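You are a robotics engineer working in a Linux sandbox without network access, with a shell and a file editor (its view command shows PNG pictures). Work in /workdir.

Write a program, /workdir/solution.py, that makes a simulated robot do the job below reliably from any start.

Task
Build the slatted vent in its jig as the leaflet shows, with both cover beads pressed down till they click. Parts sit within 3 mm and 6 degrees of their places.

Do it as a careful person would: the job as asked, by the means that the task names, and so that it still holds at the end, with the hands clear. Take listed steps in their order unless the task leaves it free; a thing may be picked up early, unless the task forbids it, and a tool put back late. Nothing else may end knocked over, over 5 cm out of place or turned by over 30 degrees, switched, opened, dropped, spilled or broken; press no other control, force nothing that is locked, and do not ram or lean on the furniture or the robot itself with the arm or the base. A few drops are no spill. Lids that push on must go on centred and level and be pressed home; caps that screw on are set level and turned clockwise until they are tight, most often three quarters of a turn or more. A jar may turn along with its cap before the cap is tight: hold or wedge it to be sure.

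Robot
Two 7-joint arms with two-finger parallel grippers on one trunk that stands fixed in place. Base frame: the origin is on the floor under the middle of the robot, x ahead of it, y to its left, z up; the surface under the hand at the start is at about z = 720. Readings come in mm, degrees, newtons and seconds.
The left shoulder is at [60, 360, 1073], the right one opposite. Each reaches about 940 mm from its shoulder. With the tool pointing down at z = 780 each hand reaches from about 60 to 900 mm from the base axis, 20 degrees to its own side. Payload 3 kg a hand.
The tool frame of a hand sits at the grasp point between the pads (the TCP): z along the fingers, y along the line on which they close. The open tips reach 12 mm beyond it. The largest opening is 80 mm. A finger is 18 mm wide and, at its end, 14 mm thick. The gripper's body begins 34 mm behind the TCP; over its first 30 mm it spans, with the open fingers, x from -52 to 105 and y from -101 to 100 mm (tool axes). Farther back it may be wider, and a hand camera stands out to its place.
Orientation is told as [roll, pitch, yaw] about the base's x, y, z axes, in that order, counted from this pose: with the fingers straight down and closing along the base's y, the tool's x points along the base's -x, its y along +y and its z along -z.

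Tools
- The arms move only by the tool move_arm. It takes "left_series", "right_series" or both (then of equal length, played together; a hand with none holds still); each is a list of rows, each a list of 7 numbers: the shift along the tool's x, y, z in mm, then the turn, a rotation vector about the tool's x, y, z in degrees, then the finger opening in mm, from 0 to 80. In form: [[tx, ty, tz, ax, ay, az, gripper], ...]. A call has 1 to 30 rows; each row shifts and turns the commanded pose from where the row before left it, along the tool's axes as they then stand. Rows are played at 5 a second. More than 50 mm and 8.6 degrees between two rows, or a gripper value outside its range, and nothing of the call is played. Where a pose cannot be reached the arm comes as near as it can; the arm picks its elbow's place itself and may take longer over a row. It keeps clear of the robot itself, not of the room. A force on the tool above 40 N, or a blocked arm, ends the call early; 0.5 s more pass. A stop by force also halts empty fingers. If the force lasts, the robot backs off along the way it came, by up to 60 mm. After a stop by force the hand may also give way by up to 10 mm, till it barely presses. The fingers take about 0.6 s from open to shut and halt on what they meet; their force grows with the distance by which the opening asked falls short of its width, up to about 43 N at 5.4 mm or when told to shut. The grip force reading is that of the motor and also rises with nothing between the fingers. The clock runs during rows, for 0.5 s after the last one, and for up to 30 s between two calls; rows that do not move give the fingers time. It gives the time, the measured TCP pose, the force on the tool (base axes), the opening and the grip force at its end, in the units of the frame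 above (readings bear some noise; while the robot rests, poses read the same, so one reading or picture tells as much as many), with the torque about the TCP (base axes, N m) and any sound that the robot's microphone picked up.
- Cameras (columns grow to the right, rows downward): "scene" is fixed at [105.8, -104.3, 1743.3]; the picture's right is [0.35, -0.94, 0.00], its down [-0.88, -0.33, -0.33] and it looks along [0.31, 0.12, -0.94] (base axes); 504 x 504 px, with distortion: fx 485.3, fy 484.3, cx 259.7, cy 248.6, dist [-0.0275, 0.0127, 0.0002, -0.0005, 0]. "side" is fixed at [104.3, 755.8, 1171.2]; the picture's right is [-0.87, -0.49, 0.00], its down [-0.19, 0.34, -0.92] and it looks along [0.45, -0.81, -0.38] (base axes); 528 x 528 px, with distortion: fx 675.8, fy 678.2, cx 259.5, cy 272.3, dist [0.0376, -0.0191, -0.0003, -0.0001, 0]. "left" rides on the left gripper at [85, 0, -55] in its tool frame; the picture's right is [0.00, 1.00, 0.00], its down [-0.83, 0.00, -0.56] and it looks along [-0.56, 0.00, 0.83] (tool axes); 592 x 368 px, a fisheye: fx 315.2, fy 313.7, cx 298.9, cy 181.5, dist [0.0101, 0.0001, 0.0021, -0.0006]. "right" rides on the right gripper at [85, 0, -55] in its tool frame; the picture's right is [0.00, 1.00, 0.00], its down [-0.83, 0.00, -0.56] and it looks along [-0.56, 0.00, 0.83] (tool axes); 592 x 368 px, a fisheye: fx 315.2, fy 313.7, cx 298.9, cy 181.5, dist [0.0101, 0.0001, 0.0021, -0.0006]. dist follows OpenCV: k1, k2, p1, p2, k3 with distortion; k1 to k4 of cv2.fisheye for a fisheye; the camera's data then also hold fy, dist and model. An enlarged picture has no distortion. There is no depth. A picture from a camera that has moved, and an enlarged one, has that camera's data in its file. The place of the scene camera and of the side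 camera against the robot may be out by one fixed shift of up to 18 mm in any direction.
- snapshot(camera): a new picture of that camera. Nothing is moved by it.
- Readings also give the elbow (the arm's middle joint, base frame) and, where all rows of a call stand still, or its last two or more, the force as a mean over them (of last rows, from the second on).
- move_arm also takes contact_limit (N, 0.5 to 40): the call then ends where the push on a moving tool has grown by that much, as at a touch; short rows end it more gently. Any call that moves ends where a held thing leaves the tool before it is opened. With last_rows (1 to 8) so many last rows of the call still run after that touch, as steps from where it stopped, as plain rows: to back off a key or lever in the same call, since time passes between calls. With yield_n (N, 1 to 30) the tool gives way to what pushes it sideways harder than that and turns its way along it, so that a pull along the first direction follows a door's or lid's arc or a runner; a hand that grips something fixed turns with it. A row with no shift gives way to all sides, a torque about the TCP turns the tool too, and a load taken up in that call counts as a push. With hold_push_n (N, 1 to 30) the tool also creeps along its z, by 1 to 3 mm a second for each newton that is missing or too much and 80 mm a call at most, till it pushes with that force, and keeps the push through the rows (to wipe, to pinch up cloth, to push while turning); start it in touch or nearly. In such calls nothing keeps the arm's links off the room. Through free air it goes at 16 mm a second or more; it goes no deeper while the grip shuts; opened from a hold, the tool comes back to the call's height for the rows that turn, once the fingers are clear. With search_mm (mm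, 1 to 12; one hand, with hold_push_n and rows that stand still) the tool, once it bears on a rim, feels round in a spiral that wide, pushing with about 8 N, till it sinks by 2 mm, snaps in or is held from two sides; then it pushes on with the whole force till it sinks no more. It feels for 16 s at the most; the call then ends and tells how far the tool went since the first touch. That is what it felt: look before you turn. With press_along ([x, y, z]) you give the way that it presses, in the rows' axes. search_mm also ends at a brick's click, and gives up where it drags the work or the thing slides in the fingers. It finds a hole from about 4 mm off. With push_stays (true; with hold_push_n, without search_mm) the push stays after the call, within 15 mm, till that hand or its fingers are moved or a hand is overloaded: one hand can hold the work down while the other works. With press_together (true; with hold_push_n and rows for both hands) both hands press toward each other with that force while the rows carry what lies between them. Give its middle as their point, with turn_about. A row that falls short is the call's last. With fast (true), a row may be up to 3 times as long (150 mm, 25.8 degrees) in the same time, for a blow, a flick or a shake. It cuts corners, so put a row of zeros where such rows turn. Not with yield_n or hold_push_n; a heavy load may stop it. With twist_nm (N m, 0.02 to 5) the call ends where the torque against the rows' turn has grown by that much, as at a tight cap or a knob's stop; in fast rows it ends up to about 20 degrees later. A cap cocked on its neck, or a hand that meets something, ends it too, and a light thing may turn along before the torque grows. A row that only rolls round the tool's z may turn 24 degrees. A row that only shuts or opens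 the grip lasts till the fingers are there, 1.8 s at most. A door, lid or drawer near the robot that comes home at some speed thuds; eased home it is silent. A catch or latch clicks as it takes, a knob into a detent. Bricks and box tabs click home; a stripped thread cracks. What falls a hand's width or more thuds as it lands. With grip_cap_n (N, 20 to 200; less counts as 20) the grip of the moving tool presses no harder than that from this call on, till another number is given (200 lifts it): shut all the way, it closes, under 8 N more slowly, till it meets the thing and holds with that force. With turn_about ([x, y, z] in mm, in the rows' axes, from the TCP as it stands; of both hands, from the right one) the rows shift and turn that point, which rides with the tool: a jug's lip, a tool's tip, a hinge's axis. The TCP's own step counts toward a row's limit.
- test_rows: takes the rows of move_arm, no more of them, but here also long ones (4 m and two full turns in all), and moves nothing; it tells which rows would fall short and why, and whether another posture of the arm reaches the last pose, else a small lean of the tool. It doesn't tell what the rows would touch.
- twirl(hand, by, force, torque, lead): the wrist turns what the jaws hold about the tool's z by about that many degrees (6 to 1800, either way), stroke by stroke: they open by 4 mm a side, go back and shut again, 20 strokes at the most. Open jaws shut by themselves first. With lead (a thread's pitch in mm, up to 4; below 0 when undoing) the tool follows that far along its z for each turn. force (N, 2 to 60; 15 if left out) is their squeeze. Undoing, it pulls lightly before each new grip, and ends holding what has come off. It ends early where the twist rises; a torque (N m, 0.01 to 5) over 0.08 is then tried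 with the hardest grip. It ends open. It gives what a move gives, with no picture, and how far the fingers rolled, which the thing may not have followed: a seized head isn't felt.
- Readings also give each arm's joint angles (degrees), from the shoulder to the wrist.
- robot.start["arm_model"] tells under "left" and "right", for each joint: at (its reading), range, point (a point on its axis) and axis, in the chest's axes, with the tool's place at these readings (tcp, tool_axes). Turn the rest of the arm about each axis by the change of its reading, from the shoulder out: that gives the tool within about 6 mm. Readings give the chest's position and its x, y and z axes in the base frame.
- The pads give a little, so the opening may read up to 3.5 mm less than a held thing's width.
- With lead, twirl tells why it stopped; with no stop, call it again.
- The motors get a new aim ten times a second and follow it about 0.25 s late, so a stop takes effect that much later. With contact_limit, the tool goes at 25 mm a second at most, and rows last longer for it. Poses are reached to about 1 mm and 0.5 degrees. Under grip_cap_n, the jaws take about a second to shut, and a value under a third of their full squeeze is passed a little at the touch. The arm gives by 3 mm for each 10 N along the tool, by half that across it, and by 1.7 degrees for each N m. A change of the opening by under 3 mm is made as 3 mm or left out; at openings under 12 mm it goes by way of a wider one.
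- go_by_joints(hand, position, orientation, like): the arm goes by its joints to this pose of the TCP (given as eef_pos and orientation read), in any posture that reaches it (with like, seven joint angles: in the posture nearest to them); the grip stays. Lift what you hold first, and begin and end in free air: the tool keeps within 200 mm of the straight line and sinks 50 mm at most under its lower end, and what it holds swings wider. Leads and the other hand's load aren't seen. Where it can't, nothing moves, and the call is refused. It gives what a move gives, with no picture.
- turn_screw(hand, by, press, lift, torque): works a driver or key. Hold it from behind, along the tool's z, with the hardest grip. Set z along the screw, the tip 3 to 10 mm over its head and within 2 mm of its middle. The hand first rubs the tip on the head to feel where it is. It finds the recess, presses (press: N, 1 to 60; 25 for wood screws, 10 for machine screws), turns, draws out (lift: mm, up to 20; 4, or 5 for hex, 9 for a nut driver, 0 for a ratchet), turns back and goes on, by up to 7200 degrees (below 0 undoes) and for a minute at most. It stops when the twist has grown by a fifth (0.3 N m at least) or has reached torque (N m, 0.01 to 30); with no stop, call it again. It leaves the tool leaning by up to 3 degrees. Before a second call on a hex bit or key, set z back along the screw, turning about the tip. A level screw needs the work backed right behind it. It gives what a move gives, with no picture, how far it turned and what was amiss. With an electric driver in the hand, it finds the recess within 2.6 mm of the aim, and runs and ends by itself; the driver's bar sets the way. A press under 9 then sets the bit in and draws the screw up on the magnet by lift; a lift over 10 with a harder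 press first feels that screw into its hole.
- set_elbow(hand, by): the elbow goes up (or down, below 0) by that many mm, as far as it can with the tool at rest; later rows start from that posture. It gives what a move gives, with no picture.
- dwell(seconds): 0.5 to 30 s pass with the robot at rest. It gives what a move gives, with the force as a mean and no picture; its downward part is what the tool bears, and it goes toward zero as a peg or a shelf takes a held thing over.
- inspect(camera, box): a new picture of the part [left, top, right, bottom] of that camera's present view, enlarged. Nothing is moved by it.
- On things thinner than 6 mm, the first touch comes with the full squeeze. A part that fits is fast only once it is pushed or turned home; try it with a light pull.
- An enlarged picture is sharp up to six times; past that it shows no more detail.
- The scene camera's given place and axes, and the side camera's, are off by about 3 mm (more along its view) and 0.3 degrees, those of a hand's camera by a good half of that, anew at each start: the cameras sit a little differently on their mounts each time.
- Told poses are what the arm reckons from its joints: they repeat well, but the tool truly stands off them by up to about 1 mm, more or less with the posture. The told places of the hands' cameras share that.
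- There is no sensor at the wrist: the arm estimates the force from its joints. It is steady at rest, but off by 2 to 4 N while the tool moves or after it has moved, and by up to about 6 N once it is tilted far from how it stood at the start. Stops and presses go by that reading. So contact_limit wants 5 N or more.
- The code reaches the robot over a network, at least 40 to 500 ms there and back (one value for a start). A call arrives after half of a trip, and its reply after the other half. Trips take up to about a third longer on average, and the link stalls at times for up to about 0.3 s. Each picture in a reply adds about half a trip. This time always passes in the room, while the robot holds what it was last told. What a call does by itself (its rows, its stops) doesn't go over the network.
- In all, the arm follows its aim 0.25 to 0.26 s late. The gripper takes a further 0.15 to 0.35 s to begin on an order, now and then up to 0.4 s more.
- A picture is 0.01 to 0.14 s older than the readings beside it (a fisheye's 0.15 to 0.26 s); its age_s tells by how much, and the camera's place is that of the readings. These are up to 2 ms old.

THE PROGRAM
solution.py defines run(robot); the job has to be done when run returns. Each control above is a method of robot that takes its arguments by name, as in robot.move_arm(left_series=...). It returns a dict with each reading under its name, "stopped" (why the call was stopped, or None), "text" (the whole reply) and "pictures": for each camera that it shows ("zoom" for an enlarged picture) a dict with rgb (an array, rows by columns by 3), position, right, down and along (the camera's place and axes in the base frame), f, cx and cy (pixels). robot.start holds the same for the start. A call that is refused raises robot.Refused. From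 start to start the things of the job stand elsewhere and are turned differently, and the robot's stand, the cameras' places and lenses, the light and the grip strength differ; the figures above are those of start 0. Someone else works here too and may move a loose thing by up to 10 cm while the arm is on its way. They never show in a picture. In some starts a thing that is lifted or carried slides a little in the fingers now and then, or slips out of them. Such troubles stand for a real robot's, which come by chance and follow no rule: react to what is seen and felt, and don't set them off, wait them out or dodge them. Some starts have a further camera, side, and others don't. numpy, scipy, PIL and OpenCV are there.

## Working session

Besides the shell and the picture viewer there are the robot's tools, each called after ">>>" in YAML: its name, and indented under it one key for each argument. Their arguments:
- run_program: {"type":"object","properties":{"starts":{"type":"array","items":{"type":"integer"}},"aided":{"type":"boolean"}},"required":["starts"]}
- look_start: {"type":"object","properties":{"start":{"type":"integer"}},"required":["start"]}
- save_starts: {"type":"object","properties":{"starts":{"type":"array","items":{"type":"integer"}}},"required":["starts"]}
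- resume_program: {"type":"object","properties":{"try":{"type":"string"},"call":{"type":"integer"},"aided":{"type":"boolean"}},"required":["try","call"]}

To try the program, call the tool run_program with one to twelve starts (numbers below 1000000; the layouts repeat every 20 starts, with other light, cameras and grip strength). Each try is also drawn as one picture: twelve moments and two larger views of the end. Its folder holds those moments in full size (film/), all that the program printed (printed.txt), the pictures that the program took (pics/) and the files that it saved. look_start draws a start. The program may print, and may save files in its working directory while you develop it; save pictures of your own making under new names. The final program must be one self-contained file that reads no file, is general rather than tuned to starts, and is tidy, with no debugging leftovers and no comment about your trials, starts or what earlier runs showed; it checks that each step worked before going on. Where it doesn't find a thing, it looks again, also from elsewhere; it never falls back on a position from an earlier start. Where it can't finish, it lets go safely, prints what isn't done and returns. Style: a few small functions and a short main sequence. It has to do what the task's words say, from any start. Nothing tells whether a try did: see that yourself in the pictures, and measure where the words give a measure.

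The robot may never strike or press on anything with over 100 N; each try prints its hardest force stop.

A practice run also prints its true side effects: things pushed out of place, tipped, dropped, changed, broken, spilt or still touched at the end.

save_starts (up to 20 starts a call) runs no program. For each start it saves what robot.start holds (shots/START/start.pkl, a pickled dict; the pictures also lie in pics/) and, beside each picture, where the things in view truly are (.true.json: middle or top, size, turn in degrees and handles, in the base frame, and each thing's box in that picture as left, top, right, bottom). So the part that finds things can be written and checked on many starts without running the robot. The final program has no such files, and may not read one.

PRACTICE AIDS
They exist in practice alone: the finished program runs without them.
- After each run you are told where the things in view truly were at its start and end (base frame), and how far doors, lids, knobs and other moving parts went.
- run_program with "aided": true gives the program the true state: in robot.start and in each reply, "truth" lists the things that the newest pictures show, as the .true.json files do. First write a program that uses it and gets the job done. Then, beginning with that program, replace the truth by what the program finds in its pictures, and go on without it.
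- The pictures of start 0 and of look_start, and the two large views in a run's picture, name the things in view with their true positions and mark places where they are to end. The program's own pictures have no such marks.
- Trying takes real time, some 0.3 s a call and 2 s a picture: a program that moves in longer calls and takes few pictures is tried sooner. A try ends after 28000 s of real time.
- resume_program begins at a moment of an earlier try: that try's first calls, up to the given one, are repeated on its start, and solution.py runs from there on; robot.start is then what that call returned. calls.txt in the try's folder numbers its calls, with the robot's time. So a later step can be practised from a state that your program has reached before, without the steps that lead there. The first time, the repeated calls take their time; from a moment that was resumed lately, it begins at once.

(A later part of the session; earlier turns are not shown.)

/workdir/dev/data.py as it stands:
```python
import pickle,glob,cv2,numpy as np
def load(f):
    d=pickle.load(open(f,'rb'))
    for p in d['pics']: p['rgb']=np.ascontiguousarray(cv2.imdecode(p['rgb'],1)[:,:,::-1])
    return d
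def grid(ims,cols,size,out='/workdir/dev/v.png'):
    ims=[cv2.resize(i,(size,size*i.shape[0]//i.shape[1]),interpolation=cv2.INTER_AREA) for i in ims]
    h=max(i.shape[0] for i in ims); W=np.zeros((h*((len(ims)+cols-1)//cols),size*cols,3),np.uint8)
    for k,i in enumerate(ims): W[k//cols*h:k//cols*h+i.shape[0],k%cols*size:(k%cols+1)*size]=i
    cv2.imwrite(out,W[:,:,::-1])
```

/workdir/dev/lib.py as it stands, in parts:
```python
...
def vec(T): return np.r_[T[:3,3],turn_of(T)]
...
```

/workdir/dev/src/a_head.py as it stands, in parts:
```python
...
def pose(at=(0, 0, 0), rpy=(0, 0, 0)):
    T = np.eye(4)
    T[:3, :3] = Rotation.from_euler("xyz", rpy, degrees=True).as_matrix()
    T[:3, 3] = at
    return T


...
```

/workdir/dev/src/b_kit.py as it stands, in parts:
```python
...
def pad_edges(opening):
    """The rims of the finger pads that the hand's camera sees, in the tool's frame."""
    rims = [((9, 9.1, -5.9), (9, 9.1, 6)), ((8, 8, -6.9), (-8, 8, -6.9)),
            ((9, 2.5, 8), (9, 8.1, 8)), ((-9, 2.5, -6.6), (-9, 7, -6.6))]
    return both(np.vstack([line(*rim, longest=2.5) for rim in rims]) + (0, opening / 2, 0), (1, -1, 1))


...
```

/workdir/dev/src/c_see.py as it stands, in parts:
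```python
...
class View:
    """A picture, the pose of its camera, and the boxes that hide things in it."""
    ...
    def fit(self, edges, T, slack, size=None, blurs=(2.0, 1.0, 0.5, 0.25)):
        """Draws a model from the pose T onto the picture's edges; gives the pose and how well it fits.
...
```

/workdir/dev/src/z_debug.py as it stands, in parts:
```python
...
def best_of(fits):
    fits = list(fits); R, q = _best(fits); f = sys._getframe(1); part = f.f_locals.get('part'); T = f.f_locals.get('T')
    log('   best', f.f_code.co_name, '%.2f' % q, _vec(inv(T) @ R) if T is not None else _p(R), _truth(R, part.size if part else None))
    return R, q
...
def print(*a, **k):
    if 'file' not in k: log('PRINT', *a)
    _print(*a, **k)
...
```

```bash
cd /workdir/runs; grep -h "guarded insert" 012_start*/log.txt | awk '{print}' | cut -c1-100 | head -0; for d in 012_start14 012_start10; do echo == $d; grep -B7 -A6 "PRINT" $d/log.txt | cut -c1-210 | head -60; done
```

```text
== 012_start14
371.3    best look_closely 0.81 [ 0.3   0.63 -0.04 -0.01  0.   -0.09] | slat est-true [ 0.2 -0.7  0.8] tilt 0
373.2    REACH left hand  row 2 (row 2: the arm would meet the robot's body; short by 18.0 mm and 0.0 degrees)
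374.2    REACH left hand  row 1 (row 1: joint 4 at its end (1 is at the shoulder); short by 24.0 mm and 0.0 degrees)
375.1    REACH left hand  row 1 (row 1: joint 4 at its end (1 is at the shoulder); short by 7.0 mm and 0.0 degrees)
375.1    guarded pick left [  0.01  -0.46 -36.58   0.4    0.     0.09] False
376.8 LOOK v056 call 256 pick l w 0.0 [344.6 324.8 810.8   0.1  -0.2 -90.3] [ 80  -4 -82 174 -28   7 -64]
376.8    fit pick 0.79 shift [ 0.2  -0.23 -0.01 -0.   -0.   -0.01] | slat est-true [-0.1 -0.9  0.8] tilt 0
376.8 PRINT the slat is not in the fingers
386.7 LOOK v057 call 262 survey l w 80.0 [ 269.8  323.8 1022.8    0.     0.     0.1] [-25 -80  35 174  34  85 -22]
386.7    SIGHT slat [-56.55 234.58  -1.09  -0.    -0.    90.04] q [0.77] [0.77 0.74 0.71 0.62 0.61 0.61 0.6  0.5  0.5  0.5 ] | slat est-true [-0.7 -0.7  0.8] tilt 0
392.8 LOOK v058 call 264 look_closely l w 16.4 [344.5 323.9 844.1   0.1  -0.2 -90.4] [ -57  -75   93  169   90   75 -135]
392.8    best look_closely 0.75 [-1.66  0.53 -0.   -0.   -0.01 -0.11] | slat est-true [-0.1  0.9  0.8] tilt 0
396.6    guarded pick left [-0.03  0.53  0.02  0.    0.3  -0.37] False
398.4 LOOK v059 call 269 pick l w 5.3 [345.2 326.  774.4   0.5   0.1 -89.9] [ -64  -74  109  165  105   70 -139]
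--
536.8    call 345 stop: stopped in row 19 (left hand): the force on the tool changed by as muc heard: snap [325.7, 29.5, 794.6] [-2.7, -0.2, 1.8]
536.8    guarded press left [ -0.25   0.8  -14.18   0.    -0.1    0.11] True
544.4    call 348 stop: stopped in row 17 (left hand): the force on the tool changed by as muc heard: None [325.4, 149.8, 794.3] [-3.4, -1.2, 1.0]
544.4    guarded press left [  0.04   0.1  -13.88   0.2   -0.1   -0.19] True
549.9    REACH right hand row 17 (row 17: the arm would meet the other arm; short by 34.0 mm and 5.0 degrees)
549.9 LOOK v073 call 351 is_seated r w 59.5 [331.7  52.6 845.4   0.1  -1.3  84.7] [ 26  17  29 139 -16  26 -17]
549.9    fit sight_jig 0.00 shift [0. 0. 0. 0. 0. 0.] 
549.9 PRINT the jig is not where it was
552.2    REACH left hand  row 1 (row 1: the arm would meet the other arm; short by 4.0 mm and 0.0 degrees)
560.8 LOOK v074 call 358 survey r w 79.4 [ 364.4 -168.9 1022.9    0.2   -0.2    0.1] [ 27 -31   5 156   3  54  30]
567.2 LOOK v075 call 362 survey r w 79.4 [ 274.4 -119.8 1022.7    0.2   -0.2    0.1] [ 35 -40  14 162  10  57  40]
574.2 LOOK v076 call 366 survey r w 79.4 [ 474.1 -121.  1023.     0.1   -0.1   -0.2] [  4 -10  25 136   5  53  26]
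574.2 PRINT no cover bead is to be seen
581.0 LOOK v077 call 370 survey r w 79.4 [ 364.5 -169.2 1022.7    0.    -0.3    0.2] [ 27 -31   5 156   3  54  30]
587.2 LOOK v078 call 374 survey r w 79.4 [ 274.4 -120.7 1022.9    0.     0.     0.1] [ 35 -40  14 162  10  58  40]
594.3 LOOK v079 call 378 survey r w 79.4 [ 474.6 -121.  1023.4    0.    -0.2    0. ] [  4  -9  25 136   5  53  26]
594.3 PRINT no cover bead is to be seen
594.3 PRINT Not done: a cover bead could not be fitted
== 012_start10
 73.2    call 62 stop: stopped in row 7 (left hand): the force on the tool changed by as much heard: None [625.1, 93.6, 770.0] [-0.9, 1.0, 2.6]
 73.2    guarded insert left [-1.33  0.13 -6.63  0.01  0.5   0.  ] True
 74.6 LOOK v015 call 64 insert l w 20.0 [624.8  93.2 780.   -0.  -12.2 -89.9] [  2  41  22 113  -6  25 -67]
 74.6    fit sight_grip 0.36 shift [-0.07 -0.27 -0.   -0.   -0.01  0.23] | stile est-true [ 0.  -1.2  0.1] tilt 2
 74.6    best sight_grip 0.62 [-0.87  0.02  0.04 -0.   -2.03 -0.01] | stile est-true [-0.2 -1.5  0.2] tilt 2
 78.1    call 66 stop: stopped in row 7 (left hand): the force on the tool changed by as much heard: None [625.2, 90.9, 770.2] [-0.4, 0.0, 1.0]
 78.1    guarded insert left [-1.87  0.22 -6.78 -0.09  0.33  0.01] True
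 79.3 PRINT the far stile does not go in
 83.4    guarded recover left [ 0.9   0.2  -0.59 -0.   -0.3   0.1 ] False
 91.5 LOOK v016 call 75 survey l w 80.1 [ 634.6   90.3 1023.     0.2    0.1   -0. ] [ 23  18   3 102  -1  60  26]
 91.5    SIGHT far stile [159.78   1.41   0.03  -0.01   0.02  89.61] q [0.96] [0.96 0.59 0.58 0.57 0.52 0.49 0.49 0.48 0.48 0.45] | stile est-true [-0.4 -0.1 -0.1] tilt 0
 99.2 LOOK v017 call 77 look_closely l w 26.8 [710.   90.8 834.8  -0.1  -0.1 -90.5] [ 12  45  12  89 -12  48 -62]
 99.2    best look_closely 0.91 [-0.04 -0.21 -0.02  0.01 -0.04 -0.01] | stile est-true [-0.2 -0.1 -0.1] tilt 0
103.7    guarded pick left [ 0.1  -0.42 -0.28 -0.3   0.1  -0.31] False
--
150.3    call 125 stop: stopped in row 6 (left hand): the force on the tool changed by as much heard: None [624.7, 92.5, 769.7] [-0.2, -1.4, 0.9]
150.3    guarded insert left [-1.98 -0.13 -6.38  0.1   0.43 -0.11] True
151.7 LOOK v027 call 127 insert l w 20.0 [625.2  94.4 780.3   0.5  -9.3 -90. ] [  4  40  20 112  -9  26 -63]
151.7    fit sight_grip 0.45 shift [-0.55  0.01  0.01  0.    0.   -0.81] | stile est-true [ 0.1 -1.5  0.6] tilt 2
151.7    best sight_grip 0.77 [-0.46 -0.02  0.06 -0.   -2.4   0.01] | stile est-true [ 0.2 -0.8  0.7] tilt 2
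155.1    call 129 stop: stopped in row 7 (left hand): the force on the tool changed by as much heard: None [624.5, 90.1, 769.7] [-0.6, 0.6, 0.8]
155.1    guarded insert left [-1.75 -0.31 -6.47  0.13  0.43  0.08] True
156.5 PRINT the far stile does not go in
160.8    guarded recover left [ 0.5 -0.3  0.4 -0.2 -0.3 -0. ] False
168.3 LOOK v028 call 138 survey l w 80.1 [ 634.8   92.  1023.2    0.     0.     0.1] [ 22  17   3 103  -1  60  26]
168.3    SIGHT far stile [158.93   2.79  -0.04  -0.01   0.01  89.81] q [0.95] [0.95 0.59 0.57 0.54 0.53 0.5  0.5  0.48 0.47 0.46] | stile est-true [-1.2  0.3 -0.1] tilt 0
176.0 LOOK v029 call 140 look_closely l w 27.0 [708.8  93.1 834.8  -0.1  -0.2 -90.2] [ 12  44  13  90 -12  47 -61]
176.0    best look_closely 0.89 [-0.67 -0.41  0.08  0.    0.03 -0.03] | stile est-true [-0.8 -0.4 -0. ] tilt 0
179.5    guarded pick left [-0.64  0.03  0.26  0.3  -0.1   0.07] False
--
255.3    SIGHT rail [ -23.   -190.2    -0.33    0.01   -0.06   -0.23] q [0.88] [0.88 0.84 0.62 0.48 0.47 0.44 0.43 0.43 0.42 0.4 ] | rail est-true [ 0.1  0.1 -0.2] tilt 0
260.0 LOOK v043 call 221 look_closely r w 24.7 [527.2 -99.  842.7   0.   -0.1  -0.2] [  9  21  19 130 -14  30  39]
260.0    best look_closely 0.84 [ 0.45 -0.16  0.18 -0.   -0.06  0.06] | rail est-true [ 0.6 -0.1  0. ] tilt 0
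263.2    guarded pick left [0.48 0.81 0.77 0.1  0.   0.02] False
264.8 LOOK v044 call 226 pick r w 17.4 [527.6 -99.9 772.1   0.2   0.2  -0.1] [ 12  31  15 128 -19  23  42]
264.8    fit pick 0.61 shift [ 0.    0.17  0.01 -0.    0.01  0.1 ] | rail est-true [0.6 0.1 0. ] tilt 0
266.3    call 227 stop: stopped in row 4 (right hand): the held thing left the tool; the comma heard: None [527.3, -100.3, 817.4] [-2.0, 0.0, -1.5]
266.3 PRINT right arm stopped: stopped in row 4 (right hand): the held thing left the tool; the commanded pose is now the measured one
272.5 LOOK v045 call 233 survey r w 80.1 [ 452.4 -100.4 1022.9    0.1    0.1   -0.1] [  8 -11  25 137   6  53  29]
272.5    SIGHT rail [ -23.92 -186.7    -0.37    0.     -0.06    0.65] q [0.87] [0.87 0.84 0.56 0.56 0.51 0.46 0.44 0.43 0.42 0.41] | rail est-true [ 0.2 -0.4 -0.2] tilt 0
276.9 LOOK v046 call 235 look_closely r w 25.0 [526.5 -96.3 843.   -0.1  -0.3   1. ] [  7  22  22 130 -16  31  40]
276.9    best look_closely 0.84 [ 0.09  0.33  0.18  0.   -0.06  0.02] | rail est-true [ 0.3 -0.1 -0. ] tilt 0
280.2    guarded pick left [-0.12 -0.18  0.13  0.   -0.1   0.06] False
281.8 LOOK v047 call 240 pick r w 17.4 [526.3 -96.4 772.7   0.   -0.1   0.7] [ 11  31  16 128 -22  23  44]
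--
534.2 LOOK v086 call 422 survey r w 80.1 [ 515.1 -189.8 1022.6   -0.1    0.     0. ] [  1  -8  19 134   3  53  18]
534.2    SIGHT cover bead [  39.73 -306.08  -14.99   -0.      0.02   -0.14] q [0.8] [0.8  0.75 0.75 0.54 0.53 0.53 0.51 0.49 0.46 0.46] | bead est-true [ 0.  -0.7  0.4] tilt 0
540.0 LOOK v087 call 424 look_closely r w 28.6 [ 590.  -215.3  832.4   -0.1    0.     0. ] [  1  24  13 127 -11  30  23]
540.0    best look_closely 0.75 [ 0.64  0.4   0.13  0.   -0.07 -0.07] | bead est-true [ 0.7 -0.3  0.6] tilt 0
545.4    guarded pick left [-0.14 -0.86  0.25  0.1  -0.   -0.12] False
546.9 LOOK v088 call 432 pick r w 21.1 [ 590.6 -216.3  762.2    0.2   -0.4   -0. ] [  4  33  10 125 -14  22  25]
546.9    fit pick 0.49 shift [ 0.67 -0.96  0.35 -0.   -0.    0.07] | bead est-true [ 1.3 -0.3 -0.1] tilt 1
546.9 PRINT the cover bead is not in the fingers
553.5 LOOK v089 call 438 survey r w 80.1 [ 515.4 -215.2 1022.7   -0.2   -0.1   -0.1] [  6  -9  12 136   2  53  16]
553.5    SIGHT cover bead [  40.01 -306.69  -14.95    0.     -0.02   -0.11] q [0.79] [0.79 0.79 0.79 0.79 0.54 0.51 0.5  0.5  0.49 0.46] | bead est-true [ 0.3 -0.3  0.5] tilt 0
559.5 LOOK v090 call 440 look_closely r w 28.6 [ 590.1 -215.7  832.5    0.2    0.    -0.1] [  6  23   9 127  -6  30  20]
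559.5    best look_closely 0.81 [ 0.61 -0.17  0.08 -0.   -0.03 -0.03] | bead est-true [ 0.9 -0.5  0.5] tilt 0
563.3    guarded pick left [ 0.01 -0.29 -0.55 -0.2  -0.2  -0.05] False
564.9 LOOK v091 call 446 pick r w 21.1 [ 590.9 -216.8  763.     0.2   -0.2   -0. ] [  8  33   6 125  -9  22  21]
--
```

```bash
cd /workdir/runs; sed -n 1,62p 012_start10/log.txt | grep -v "call .* stop" | cut -c1-170; python - <<'E'
import pickle,glob
for f in sorted(glob.glob('/workdir/runs/012_start10/v0[01]*_insert.pkl'))[:9]:
    d=pickle.load(open(f,'rb'))
    print(f[-15:],[(t['name'],t['centre'],t.get('yaw'),t.get('turn')) for t in d['truth'] if 'stile' in t['name']])
print(d['truth'][0])
E
```

```text
  7.0 LOOK v001 call 7 calibrate l w 80.1 [ 390.1   50.  1073.1    0.    -0.1    0.1] [  9 -19  32 136  12  61  34]
  7.0    best calibrate 0.91 [ 388.84   50.51 1071.24  179.88    0.1  -179.96] 
  7.0 LOOK v002 call 8 survey l w 80.1 [ 390.1   50.  1073.1    0.    -0.1    0.1] [  9 -19  32 136  12  61  34]
  7.0    best find_jig 0.89 [549.42  90.56 772.4   -0.05   0.16   0.05] 
 13.1 LOOK v003 call 12 survey l w 80.1 [507.1  90.4 912.9  -0.1   0.2   0.1] [ 30   9   1 132   0  38  31]
 13.1    fit find_jig 0.84 shift [ 0.41 -0.27  0.52 -0.03  0.03  0.03] 
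 16.8 LOOK v004 call 16 survey l w 80.1 [ 655.   130.2 1023.    -0.1    0.2    0.1] [ 23  18  -2 102   1  61  21]
 16.8    SIGHT far stile [159.5   -0.31  -0.01  -0.01   0.01  90.01] q [0.95] [0.95 0.57 0.56 0.55 0.54 0.49 0.48 0.47 0.47 0.46] | stile est-true [-0.7  0.2 -0.1] tilt 0
 24.6 LOOK v005 call 18 look_closely l w 26.8 [709.7  90.9 834.9   0.3   0.3 -90. ] [ 13  44  11  89 -11  47 -61]
 24.6    best look_closely 0.91 [-0.05 -0.26  0.1   0.    0.04 -0.05] | stile est-true [-0.4  0.1  0. ] tilt 0
 28.2    guarded pick left [ 0.54 -0.09  0.41 -0.3   0.1   0.04] False
 29.8 LOOK v006 call 23 pick l w 20.0 [709.4  90.4 764.5   0.1   0.3 -90. ] [ 14  52  10  87 -12  42 -60]
 29.8    fit pick 0.80 shift [-0.39  0.21  0.06  0.   -0.   -0.12] | stile est-true [-0.6 -0.2  0.1] tilt 0
 33.7 LOOK v007 call 26 insert l w 20.0 [625.1  90.7 783.7   0.1   0.3 -90. ] [ 14  39  11 108 -14  34 -56]
 33.7    fit sight_grip 0.82 shift [-0.03  0.02 -0.    0.    0.   -0.02] | stile est-true [0.1 0.  0.3] tilt 0
 33.7    best sight_grip 0.82 [-0.07  0.02 -0.03  0.    0.06 -0.02] | stile est-true [ 0.1 -0.   0.2] tilt 0
 33.7    fit sight_jig 0.68 shift [ 0.13  1.48  0.42 -0.   -0.02 -0.12] 
 36.9    guarded insert left [-0.04  0.11 -6.71  0.12  0.3  -0.04] True
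 38.3 LOOK v008 call 30 insert l w 20.0 [625.   92.5 780.6   0.3   0.2 -89.9] [ 14  40  11 109 -14  33 -56]
 38.3    fit sight_grip 0.45 shift [-0.61  0.04  0.01  0.   -0.   -0.41] | stile est-true [-0.1 -1.8  0.2] tilt 2
 38.3    best sight_grip 0.82 [-0.16 -0.01  0.13  0.   -2.41  0.04] | stile est-true [-0.  -0.7  0.3] tilt 2
 41.6    guarded insert left [-0.72 -0.18 -6.84 -0.08  0.31  0.02] True
 43.0 LOOK v009 call 34 insert l w 20.0 [624.2  93.4 781.    0.1  -2.5 -90. ] [ 12  39  13 110 -12  31 -58]
 43.0    fit sight_grip 0.43 shift [-0.31  0.14  0.01 -0.   -0.   -0.54] | stile est-true [-1.  -1.4  0.7] tilt 2
 43.0    best sight_grip 0.79 [-0.33  0.02  0.02 -0.   -2.55 -0.01] | stile est-true [-0.9 -0.8  0.8] tilt 2
 46.6    guarded insert left [ -0.85   0.91 -12.78   0.02   0.06   0.03] True
 47.8 LOOK v010 call 39 insert l w 20.0 [625.2  91.5 780.2   0.1  -4.6 -90. ] [ 10  40  15 110 -10  30 -60]
 47.8    fit sight_grip 0.83 shift [-0.   -0.01  0.    0.    0.   -0.  ] | stile est-true [ 0.2 -0.9 -0. ] tilt 0
 47.8    best sight_grip 0.83 [ 0.08 -0.02  0.04 -0.    0.02 -0.01] | stile est-true [ 0.2 -0.8  0. ] tilt 0
 51.1    guarded insert left [-0.77  0.22 -6.77  0.12  0.16  0.03] True
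 52.5 LOOK v011 call 43 insert l w 20.0 [624.9  93.  780.6   0.3  -4.9 -90. ] [  9  40  15 111 -10  29 -60]
 52.5    fit sight_grip 0.40 shift [-0.39  0.04  0.01  0.    0.   -0.68] | stile est-true [-0.2 -0.8  0.4] tilt 2
 52.5    best sight_grip 0.76 [-0.48 -0.    0.08  0.   -2.66  0.01] | stile est-true [-0.1 -0.2  0.5] tilt 2
 56.8    guarded insert left [-1.64 -0.08 -6.67 -0.08  0.22  0.02] True
 58.2 LOOK v012 call 48 insert l w 20.0 [624.9  92.2 780.3  -0.2  -7.8 -89.8] [  6  40  18 111  -8  28 -62]
 58.2    fit sight_grip 0.43 shift [-0.44  0.01  0.01  0.    0.   -0.68] | stile est-true [-0.2 -1.7  0.2] tilt 2
 58.2    best sight_grip 0.78 [-0.28 -0.02  0.01  0.   -2.51  0.02] | stile est-true [-0.1 -1.   0.2] tilt 2
 64.5    guarded insert left [-1.68  0.04 -7.59 -0.09  0.33  0.  ] True
 65.7 LOOK v013 call 56 insert l w 20.0 [623.5  91.6 780.    0.  -10.3 -90. ] [  4  40  20 112  -7  26 -65]
 65.7    fit sight_grip 0.43 shift [-0.3  -0.05  0.    0.    0.   -0.73] | stile est-true [-0.5 -1.1 -0.1] tilt 2
 65.7    best sight_grip 0.78 [-0.28 -0.    0.18  0.   -2.16 -0.01] | stile est-true [-0.5 -0.5  0.1] tilt 2
 68.6    guarded insert left [ -2.77   0.45 -12.56   0.01  -0.01   0.01] True
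 69.7 LOOK v014 call 60 insert l w 20.0 [626.1  92.5 780.3   0.2 -12.1 -90. ] [  2  41  22 112  -6  25 -66]
 69.7    fit sight_grip 0.77 shift [-0.02  0.   -0.01 -0.   -0.02  0.01] | stile est-true [ 0.1 -0.8  0.4] tilt 0
 69.7    best sight_grip 0.78 [-0.03 -0.    0.02  0.   -0.11  0.02] | stile est-true [ 0.1 -0.8  0.5] tilt 0
 73.2    guarded insert left [-1.33  0.13 -6.63  0.01  0.5   0.  ] True
 74.6 LOOK v015 call 64 insert l w 20.0 [624.8  93.2 780.   -0.  -12.2 -89.9] [  2  41  22 113  -6  25 -67]
 74.6    fit sight_grip 0.36 shift [-0.07 -0.27 -0.   -0.   -0.01  0.23] | stile est-true [ 0.  -1.2  0.1] tilt 2
 74.6    best sight_grip 0.62 [-0.87  0.02  0.04 -0.   -2.03 -0.01] | stile est-true [-0.2 -1.5  0.2] tilt 2
 78.1    guarded insert left [-1.87  0.22 -6.78 -0.09  0.33  0.01] True
 79.3 PRINT the far stile does not go in
 83.4    guarded recover left [ 0.9   0.2  -0.59 -0.   -0.3   0.1 ] False
 91.5 LOOK v016 call 75 survey l w 80.1 [ 634.6   90.3 1023.     0.2    0.1   -0. ] [ 23  18   3 102  -1  60  26]
v007_insert.pkl [('far vent stile', [625.0, 90.0, 778.0], -90.0, None), ('near vent stile', [475.0, 90.0, 759.0], -90.0, None)]
v008_insert.pkl [('far vent stile', [625.0, 93.0, 775.0], -90.0, None), ('near vent stile', [475.0, 90.0, 759.0], -90.0, None)]
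v009_insert.pkl [('far vent stile', [625.0, 94.0, 775.0], -90.0, None), ('near vent stile', [475.0, 90.0, 759.0], -90.0, None)]
v010_insert.pkl [('far vent stile', [625.0, 92.0, 775.0], -90.0, None), ('near vent stile', [475.0, 90.0, 759.0], -90.0, None)]
v011_insert.pkl [('far vent stile', [625.0, 93.0, 775.0], -90.0, None), ('near vent stile', [475.0, 90.0, 759.0], -90.0, None)]
v012_insert.pkl [('far vent stile', [625.0, 93.0, 775.0], -90.0, None), ('near vent stile', [475.0, 90.0, 759.0], -90.0, None)]
v013_insert.pkl [('far vent stile', [624.0, 92.0, 775.0], -90.0, None), ('near vent stile', [475.0, 90.0, 759.0], -90.0, None)]
v014_insert.pkl [('far vent stile', [626.0, 93.0, 775.0], -90.0, None), ('near vent stile', [475.0, 90.0, 759.0], -90.0, None)]
v015_insert.pkl [('far vent stile', [625.0, 94.0, 775.0], -90.0, None), ('near vent stile', [475.0, 90.0, 759.0], -90.0, None)]
{'name': 'far vent stile', 'centre': [625.0, 94.0, 775.0], 'size': [250.0, 20.0, 44.0], 'yaw': -90.0, 'tilt': 2, 'foot_top_z': [748.0, 801.0]}
```

```bash
cd /workdir/dev; cat > t9.py <<'E'
from lib import *
for f in sorted(glob.glob('/workdir/runs/01[02]_*/v*_calibrate.pkl')):
    d=load(f); v=View(d['pics'][0],d['eye'],[])
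    t=time.time()
    fits=[v.fit(pad_edges(d['w']), d['tool']@pose(s),(3,3,3,.17,.17,.17)) for s in product((-6,-3,0,3,6),(-4,0,4),(-6,-3,0,3,6))]
    R,q=best_of(fits); others=[qq for T,qq in fits if norm(T[:3,3]-R[:3,3])>1]
    print(f[14:],d['hand'],'%.2f'%q,vec(inv(d['tool'])@R),'n',len(fits)-len(others),'next %.2f'%max(others+[0]),'%.1fs'%(time.time()-t))
E
python t9.py
```

```text
010_start0/v001_calibrate.pkl left 0.90 [-0.93 -1.24  0.49 -0.01  0.   -0.05] n 8 next 0.57 0.5s
010_start0/v013_calibrate.pkl right 0.87 [-0.64  1.07 -0.66 -0.02  0.03  0.  ] n 6 next 0.55 0.6s
010_start19/v001_calibrate.pkl left 0.92 [-1.62 -0.55  1.81  0.02 -0.01 -0.03] n 19 next 0.61 0.8s
010_start19/v009_calibrate.pkl right 0.91 [ 0.48 -0.47  0.46  0.04  0.01 -0.02] n 7 next 0.61 0.6s
010_start3/v001_calibrate.pkl left 0.92 [ 2.08 -1.3   2.25 -0.04  0.01  0.04] n 11 next 0.67 0.6s
010_start3/v003_calibrate.pkl right 0.88 [-1.64  0.14  3.88 -0.1   0.01  0.08] n 9 next 0.58 0.6s
012_start10/v001_calibrate.pkl left 0.91 [ 1.26  0.51  1.86 -0.12  0.    0.06] n 7 next 0.58 0.4s
012_start10/v041_calibrate.pkl right 0.89 [ 1.23 -1.01  0.29  0.01  0.03 -0.01] n 14 next 0.60 0.5s
012_start11/v001_calibrate.pkl left 0.91 [-1.23  0.8   0.79 -0.11 -0.01  0.08] n 11 next 0.64 0.5s
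012_start11/v009_calibrate.pkl right 0.89 [ 0.84  1.01  1.04  0.14 -0.01 -0.12] n 13 next 0.60 0.6s
012_start12/v001_calibrate.pkl left 0.91 [-1.99 -1.14  2.76 -0.07 -0.    0.04] n 11 next 0.56 0.6s
012_start12/v003_calibrate.pkl right 0.89 [-0.9  -4.11  2.37 -0.03  0.03  0.04] n 8 next 0.59 0.7s
012_start12/v007_calibrate.pkl right 0.92 [-0.91 -4.1   2.33 -0.05  0.02  0.05] n 9 next 0.61 0.6s
012_start12/v010_calibrate.pkl right 0.92 [-0.92 -4.1   2.34 -0.05  0.01  0.05] n 9 next 0.65 0.6s
012_start14/v001_calibrate.pkl left 0.91 [ 1.2  -0.28 -0.48 -0.14  0.01  0.08] n 13 next 0.68 0.6s
012_start14/v017_calibrate.pkl right 0.92 [-1.42 -2.5   1.19  0.07  0.01 -0.03] n 1 next 0.70 0.6s
012_start14/v023_calibrate.pkl right 0.92 [-1.43 -2.5   1.19  0.07  0.02 -0.04] n 1 next 0.64 0.7s
012_start14/v062_calibrate.pkl right 0.91 [-1.44 -2.51  1.18  0.07  0.01 -0.05] n 2 next 0.60 0.6s
012_start14/v068_calibrate.pkl right 0.92 [-1.43 -2.51  1.18  0.08  0.01 -0.05] n 1 next 0.74 0.5s
012_start15/v001_calibrate.pkl left 0.90 [-0.84 -1.32  1.85 -0.11  0.01  0.03] n 3 next 0.62 0.4s
012_start15/v013_calibrate.pkl right 0.90 [ 5.87  0.3  -4.06  0.11  0.01 -0.1 ] n 9 next 0.61 0.4s
012_start7/v001_calibrate.pkl left 0.90 [ 0.57  1.56 -2.67 -0.12 -0.04  0.05] n 8 next 0.57 0.6s
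012_start7/v017_calibrate.pkl right 0.92 [-3.27  0.16  1.95 -0.12  0.    0.07] n 8 next 0.63 0.6s
012_start8/v001_calibrate.pkl left 0.93 [ 0.32  0.39  1.57 -0.03 -0.    0.  ] n 11 next 0.59 0.6s
012_start8/v021_calibrate.pkl right 0.92 [ 0.35 -1.17 -0.16  0.16  0.01 -0.09] n 11 next 0.59 0.6s
012_start9/v001_calibrate.pkl left 0.90 [-0.09 -0.53  0.88 -0.06  0.    0.05] n 10 next 0.62 0.6s
012_start9/v009_calibrate.pkl right 0.92 [ 1.1   0.01  0.4  -0.02  0.    0.03] n 15 next 0.62 0.5s
```

```bash
cd /workdir/dev; python - <<'E'
from data import *
fs=['012_start15/v015_look_closely','012_start15/v017_insert','012_start15/v014_survey','012_start15/v020_look_closely']
grid([load(f'/workdir/runs/{n}.pkl')['pics'][0]['rgb'] for n in fs],2,700)
E
```

```text
(no output)
```

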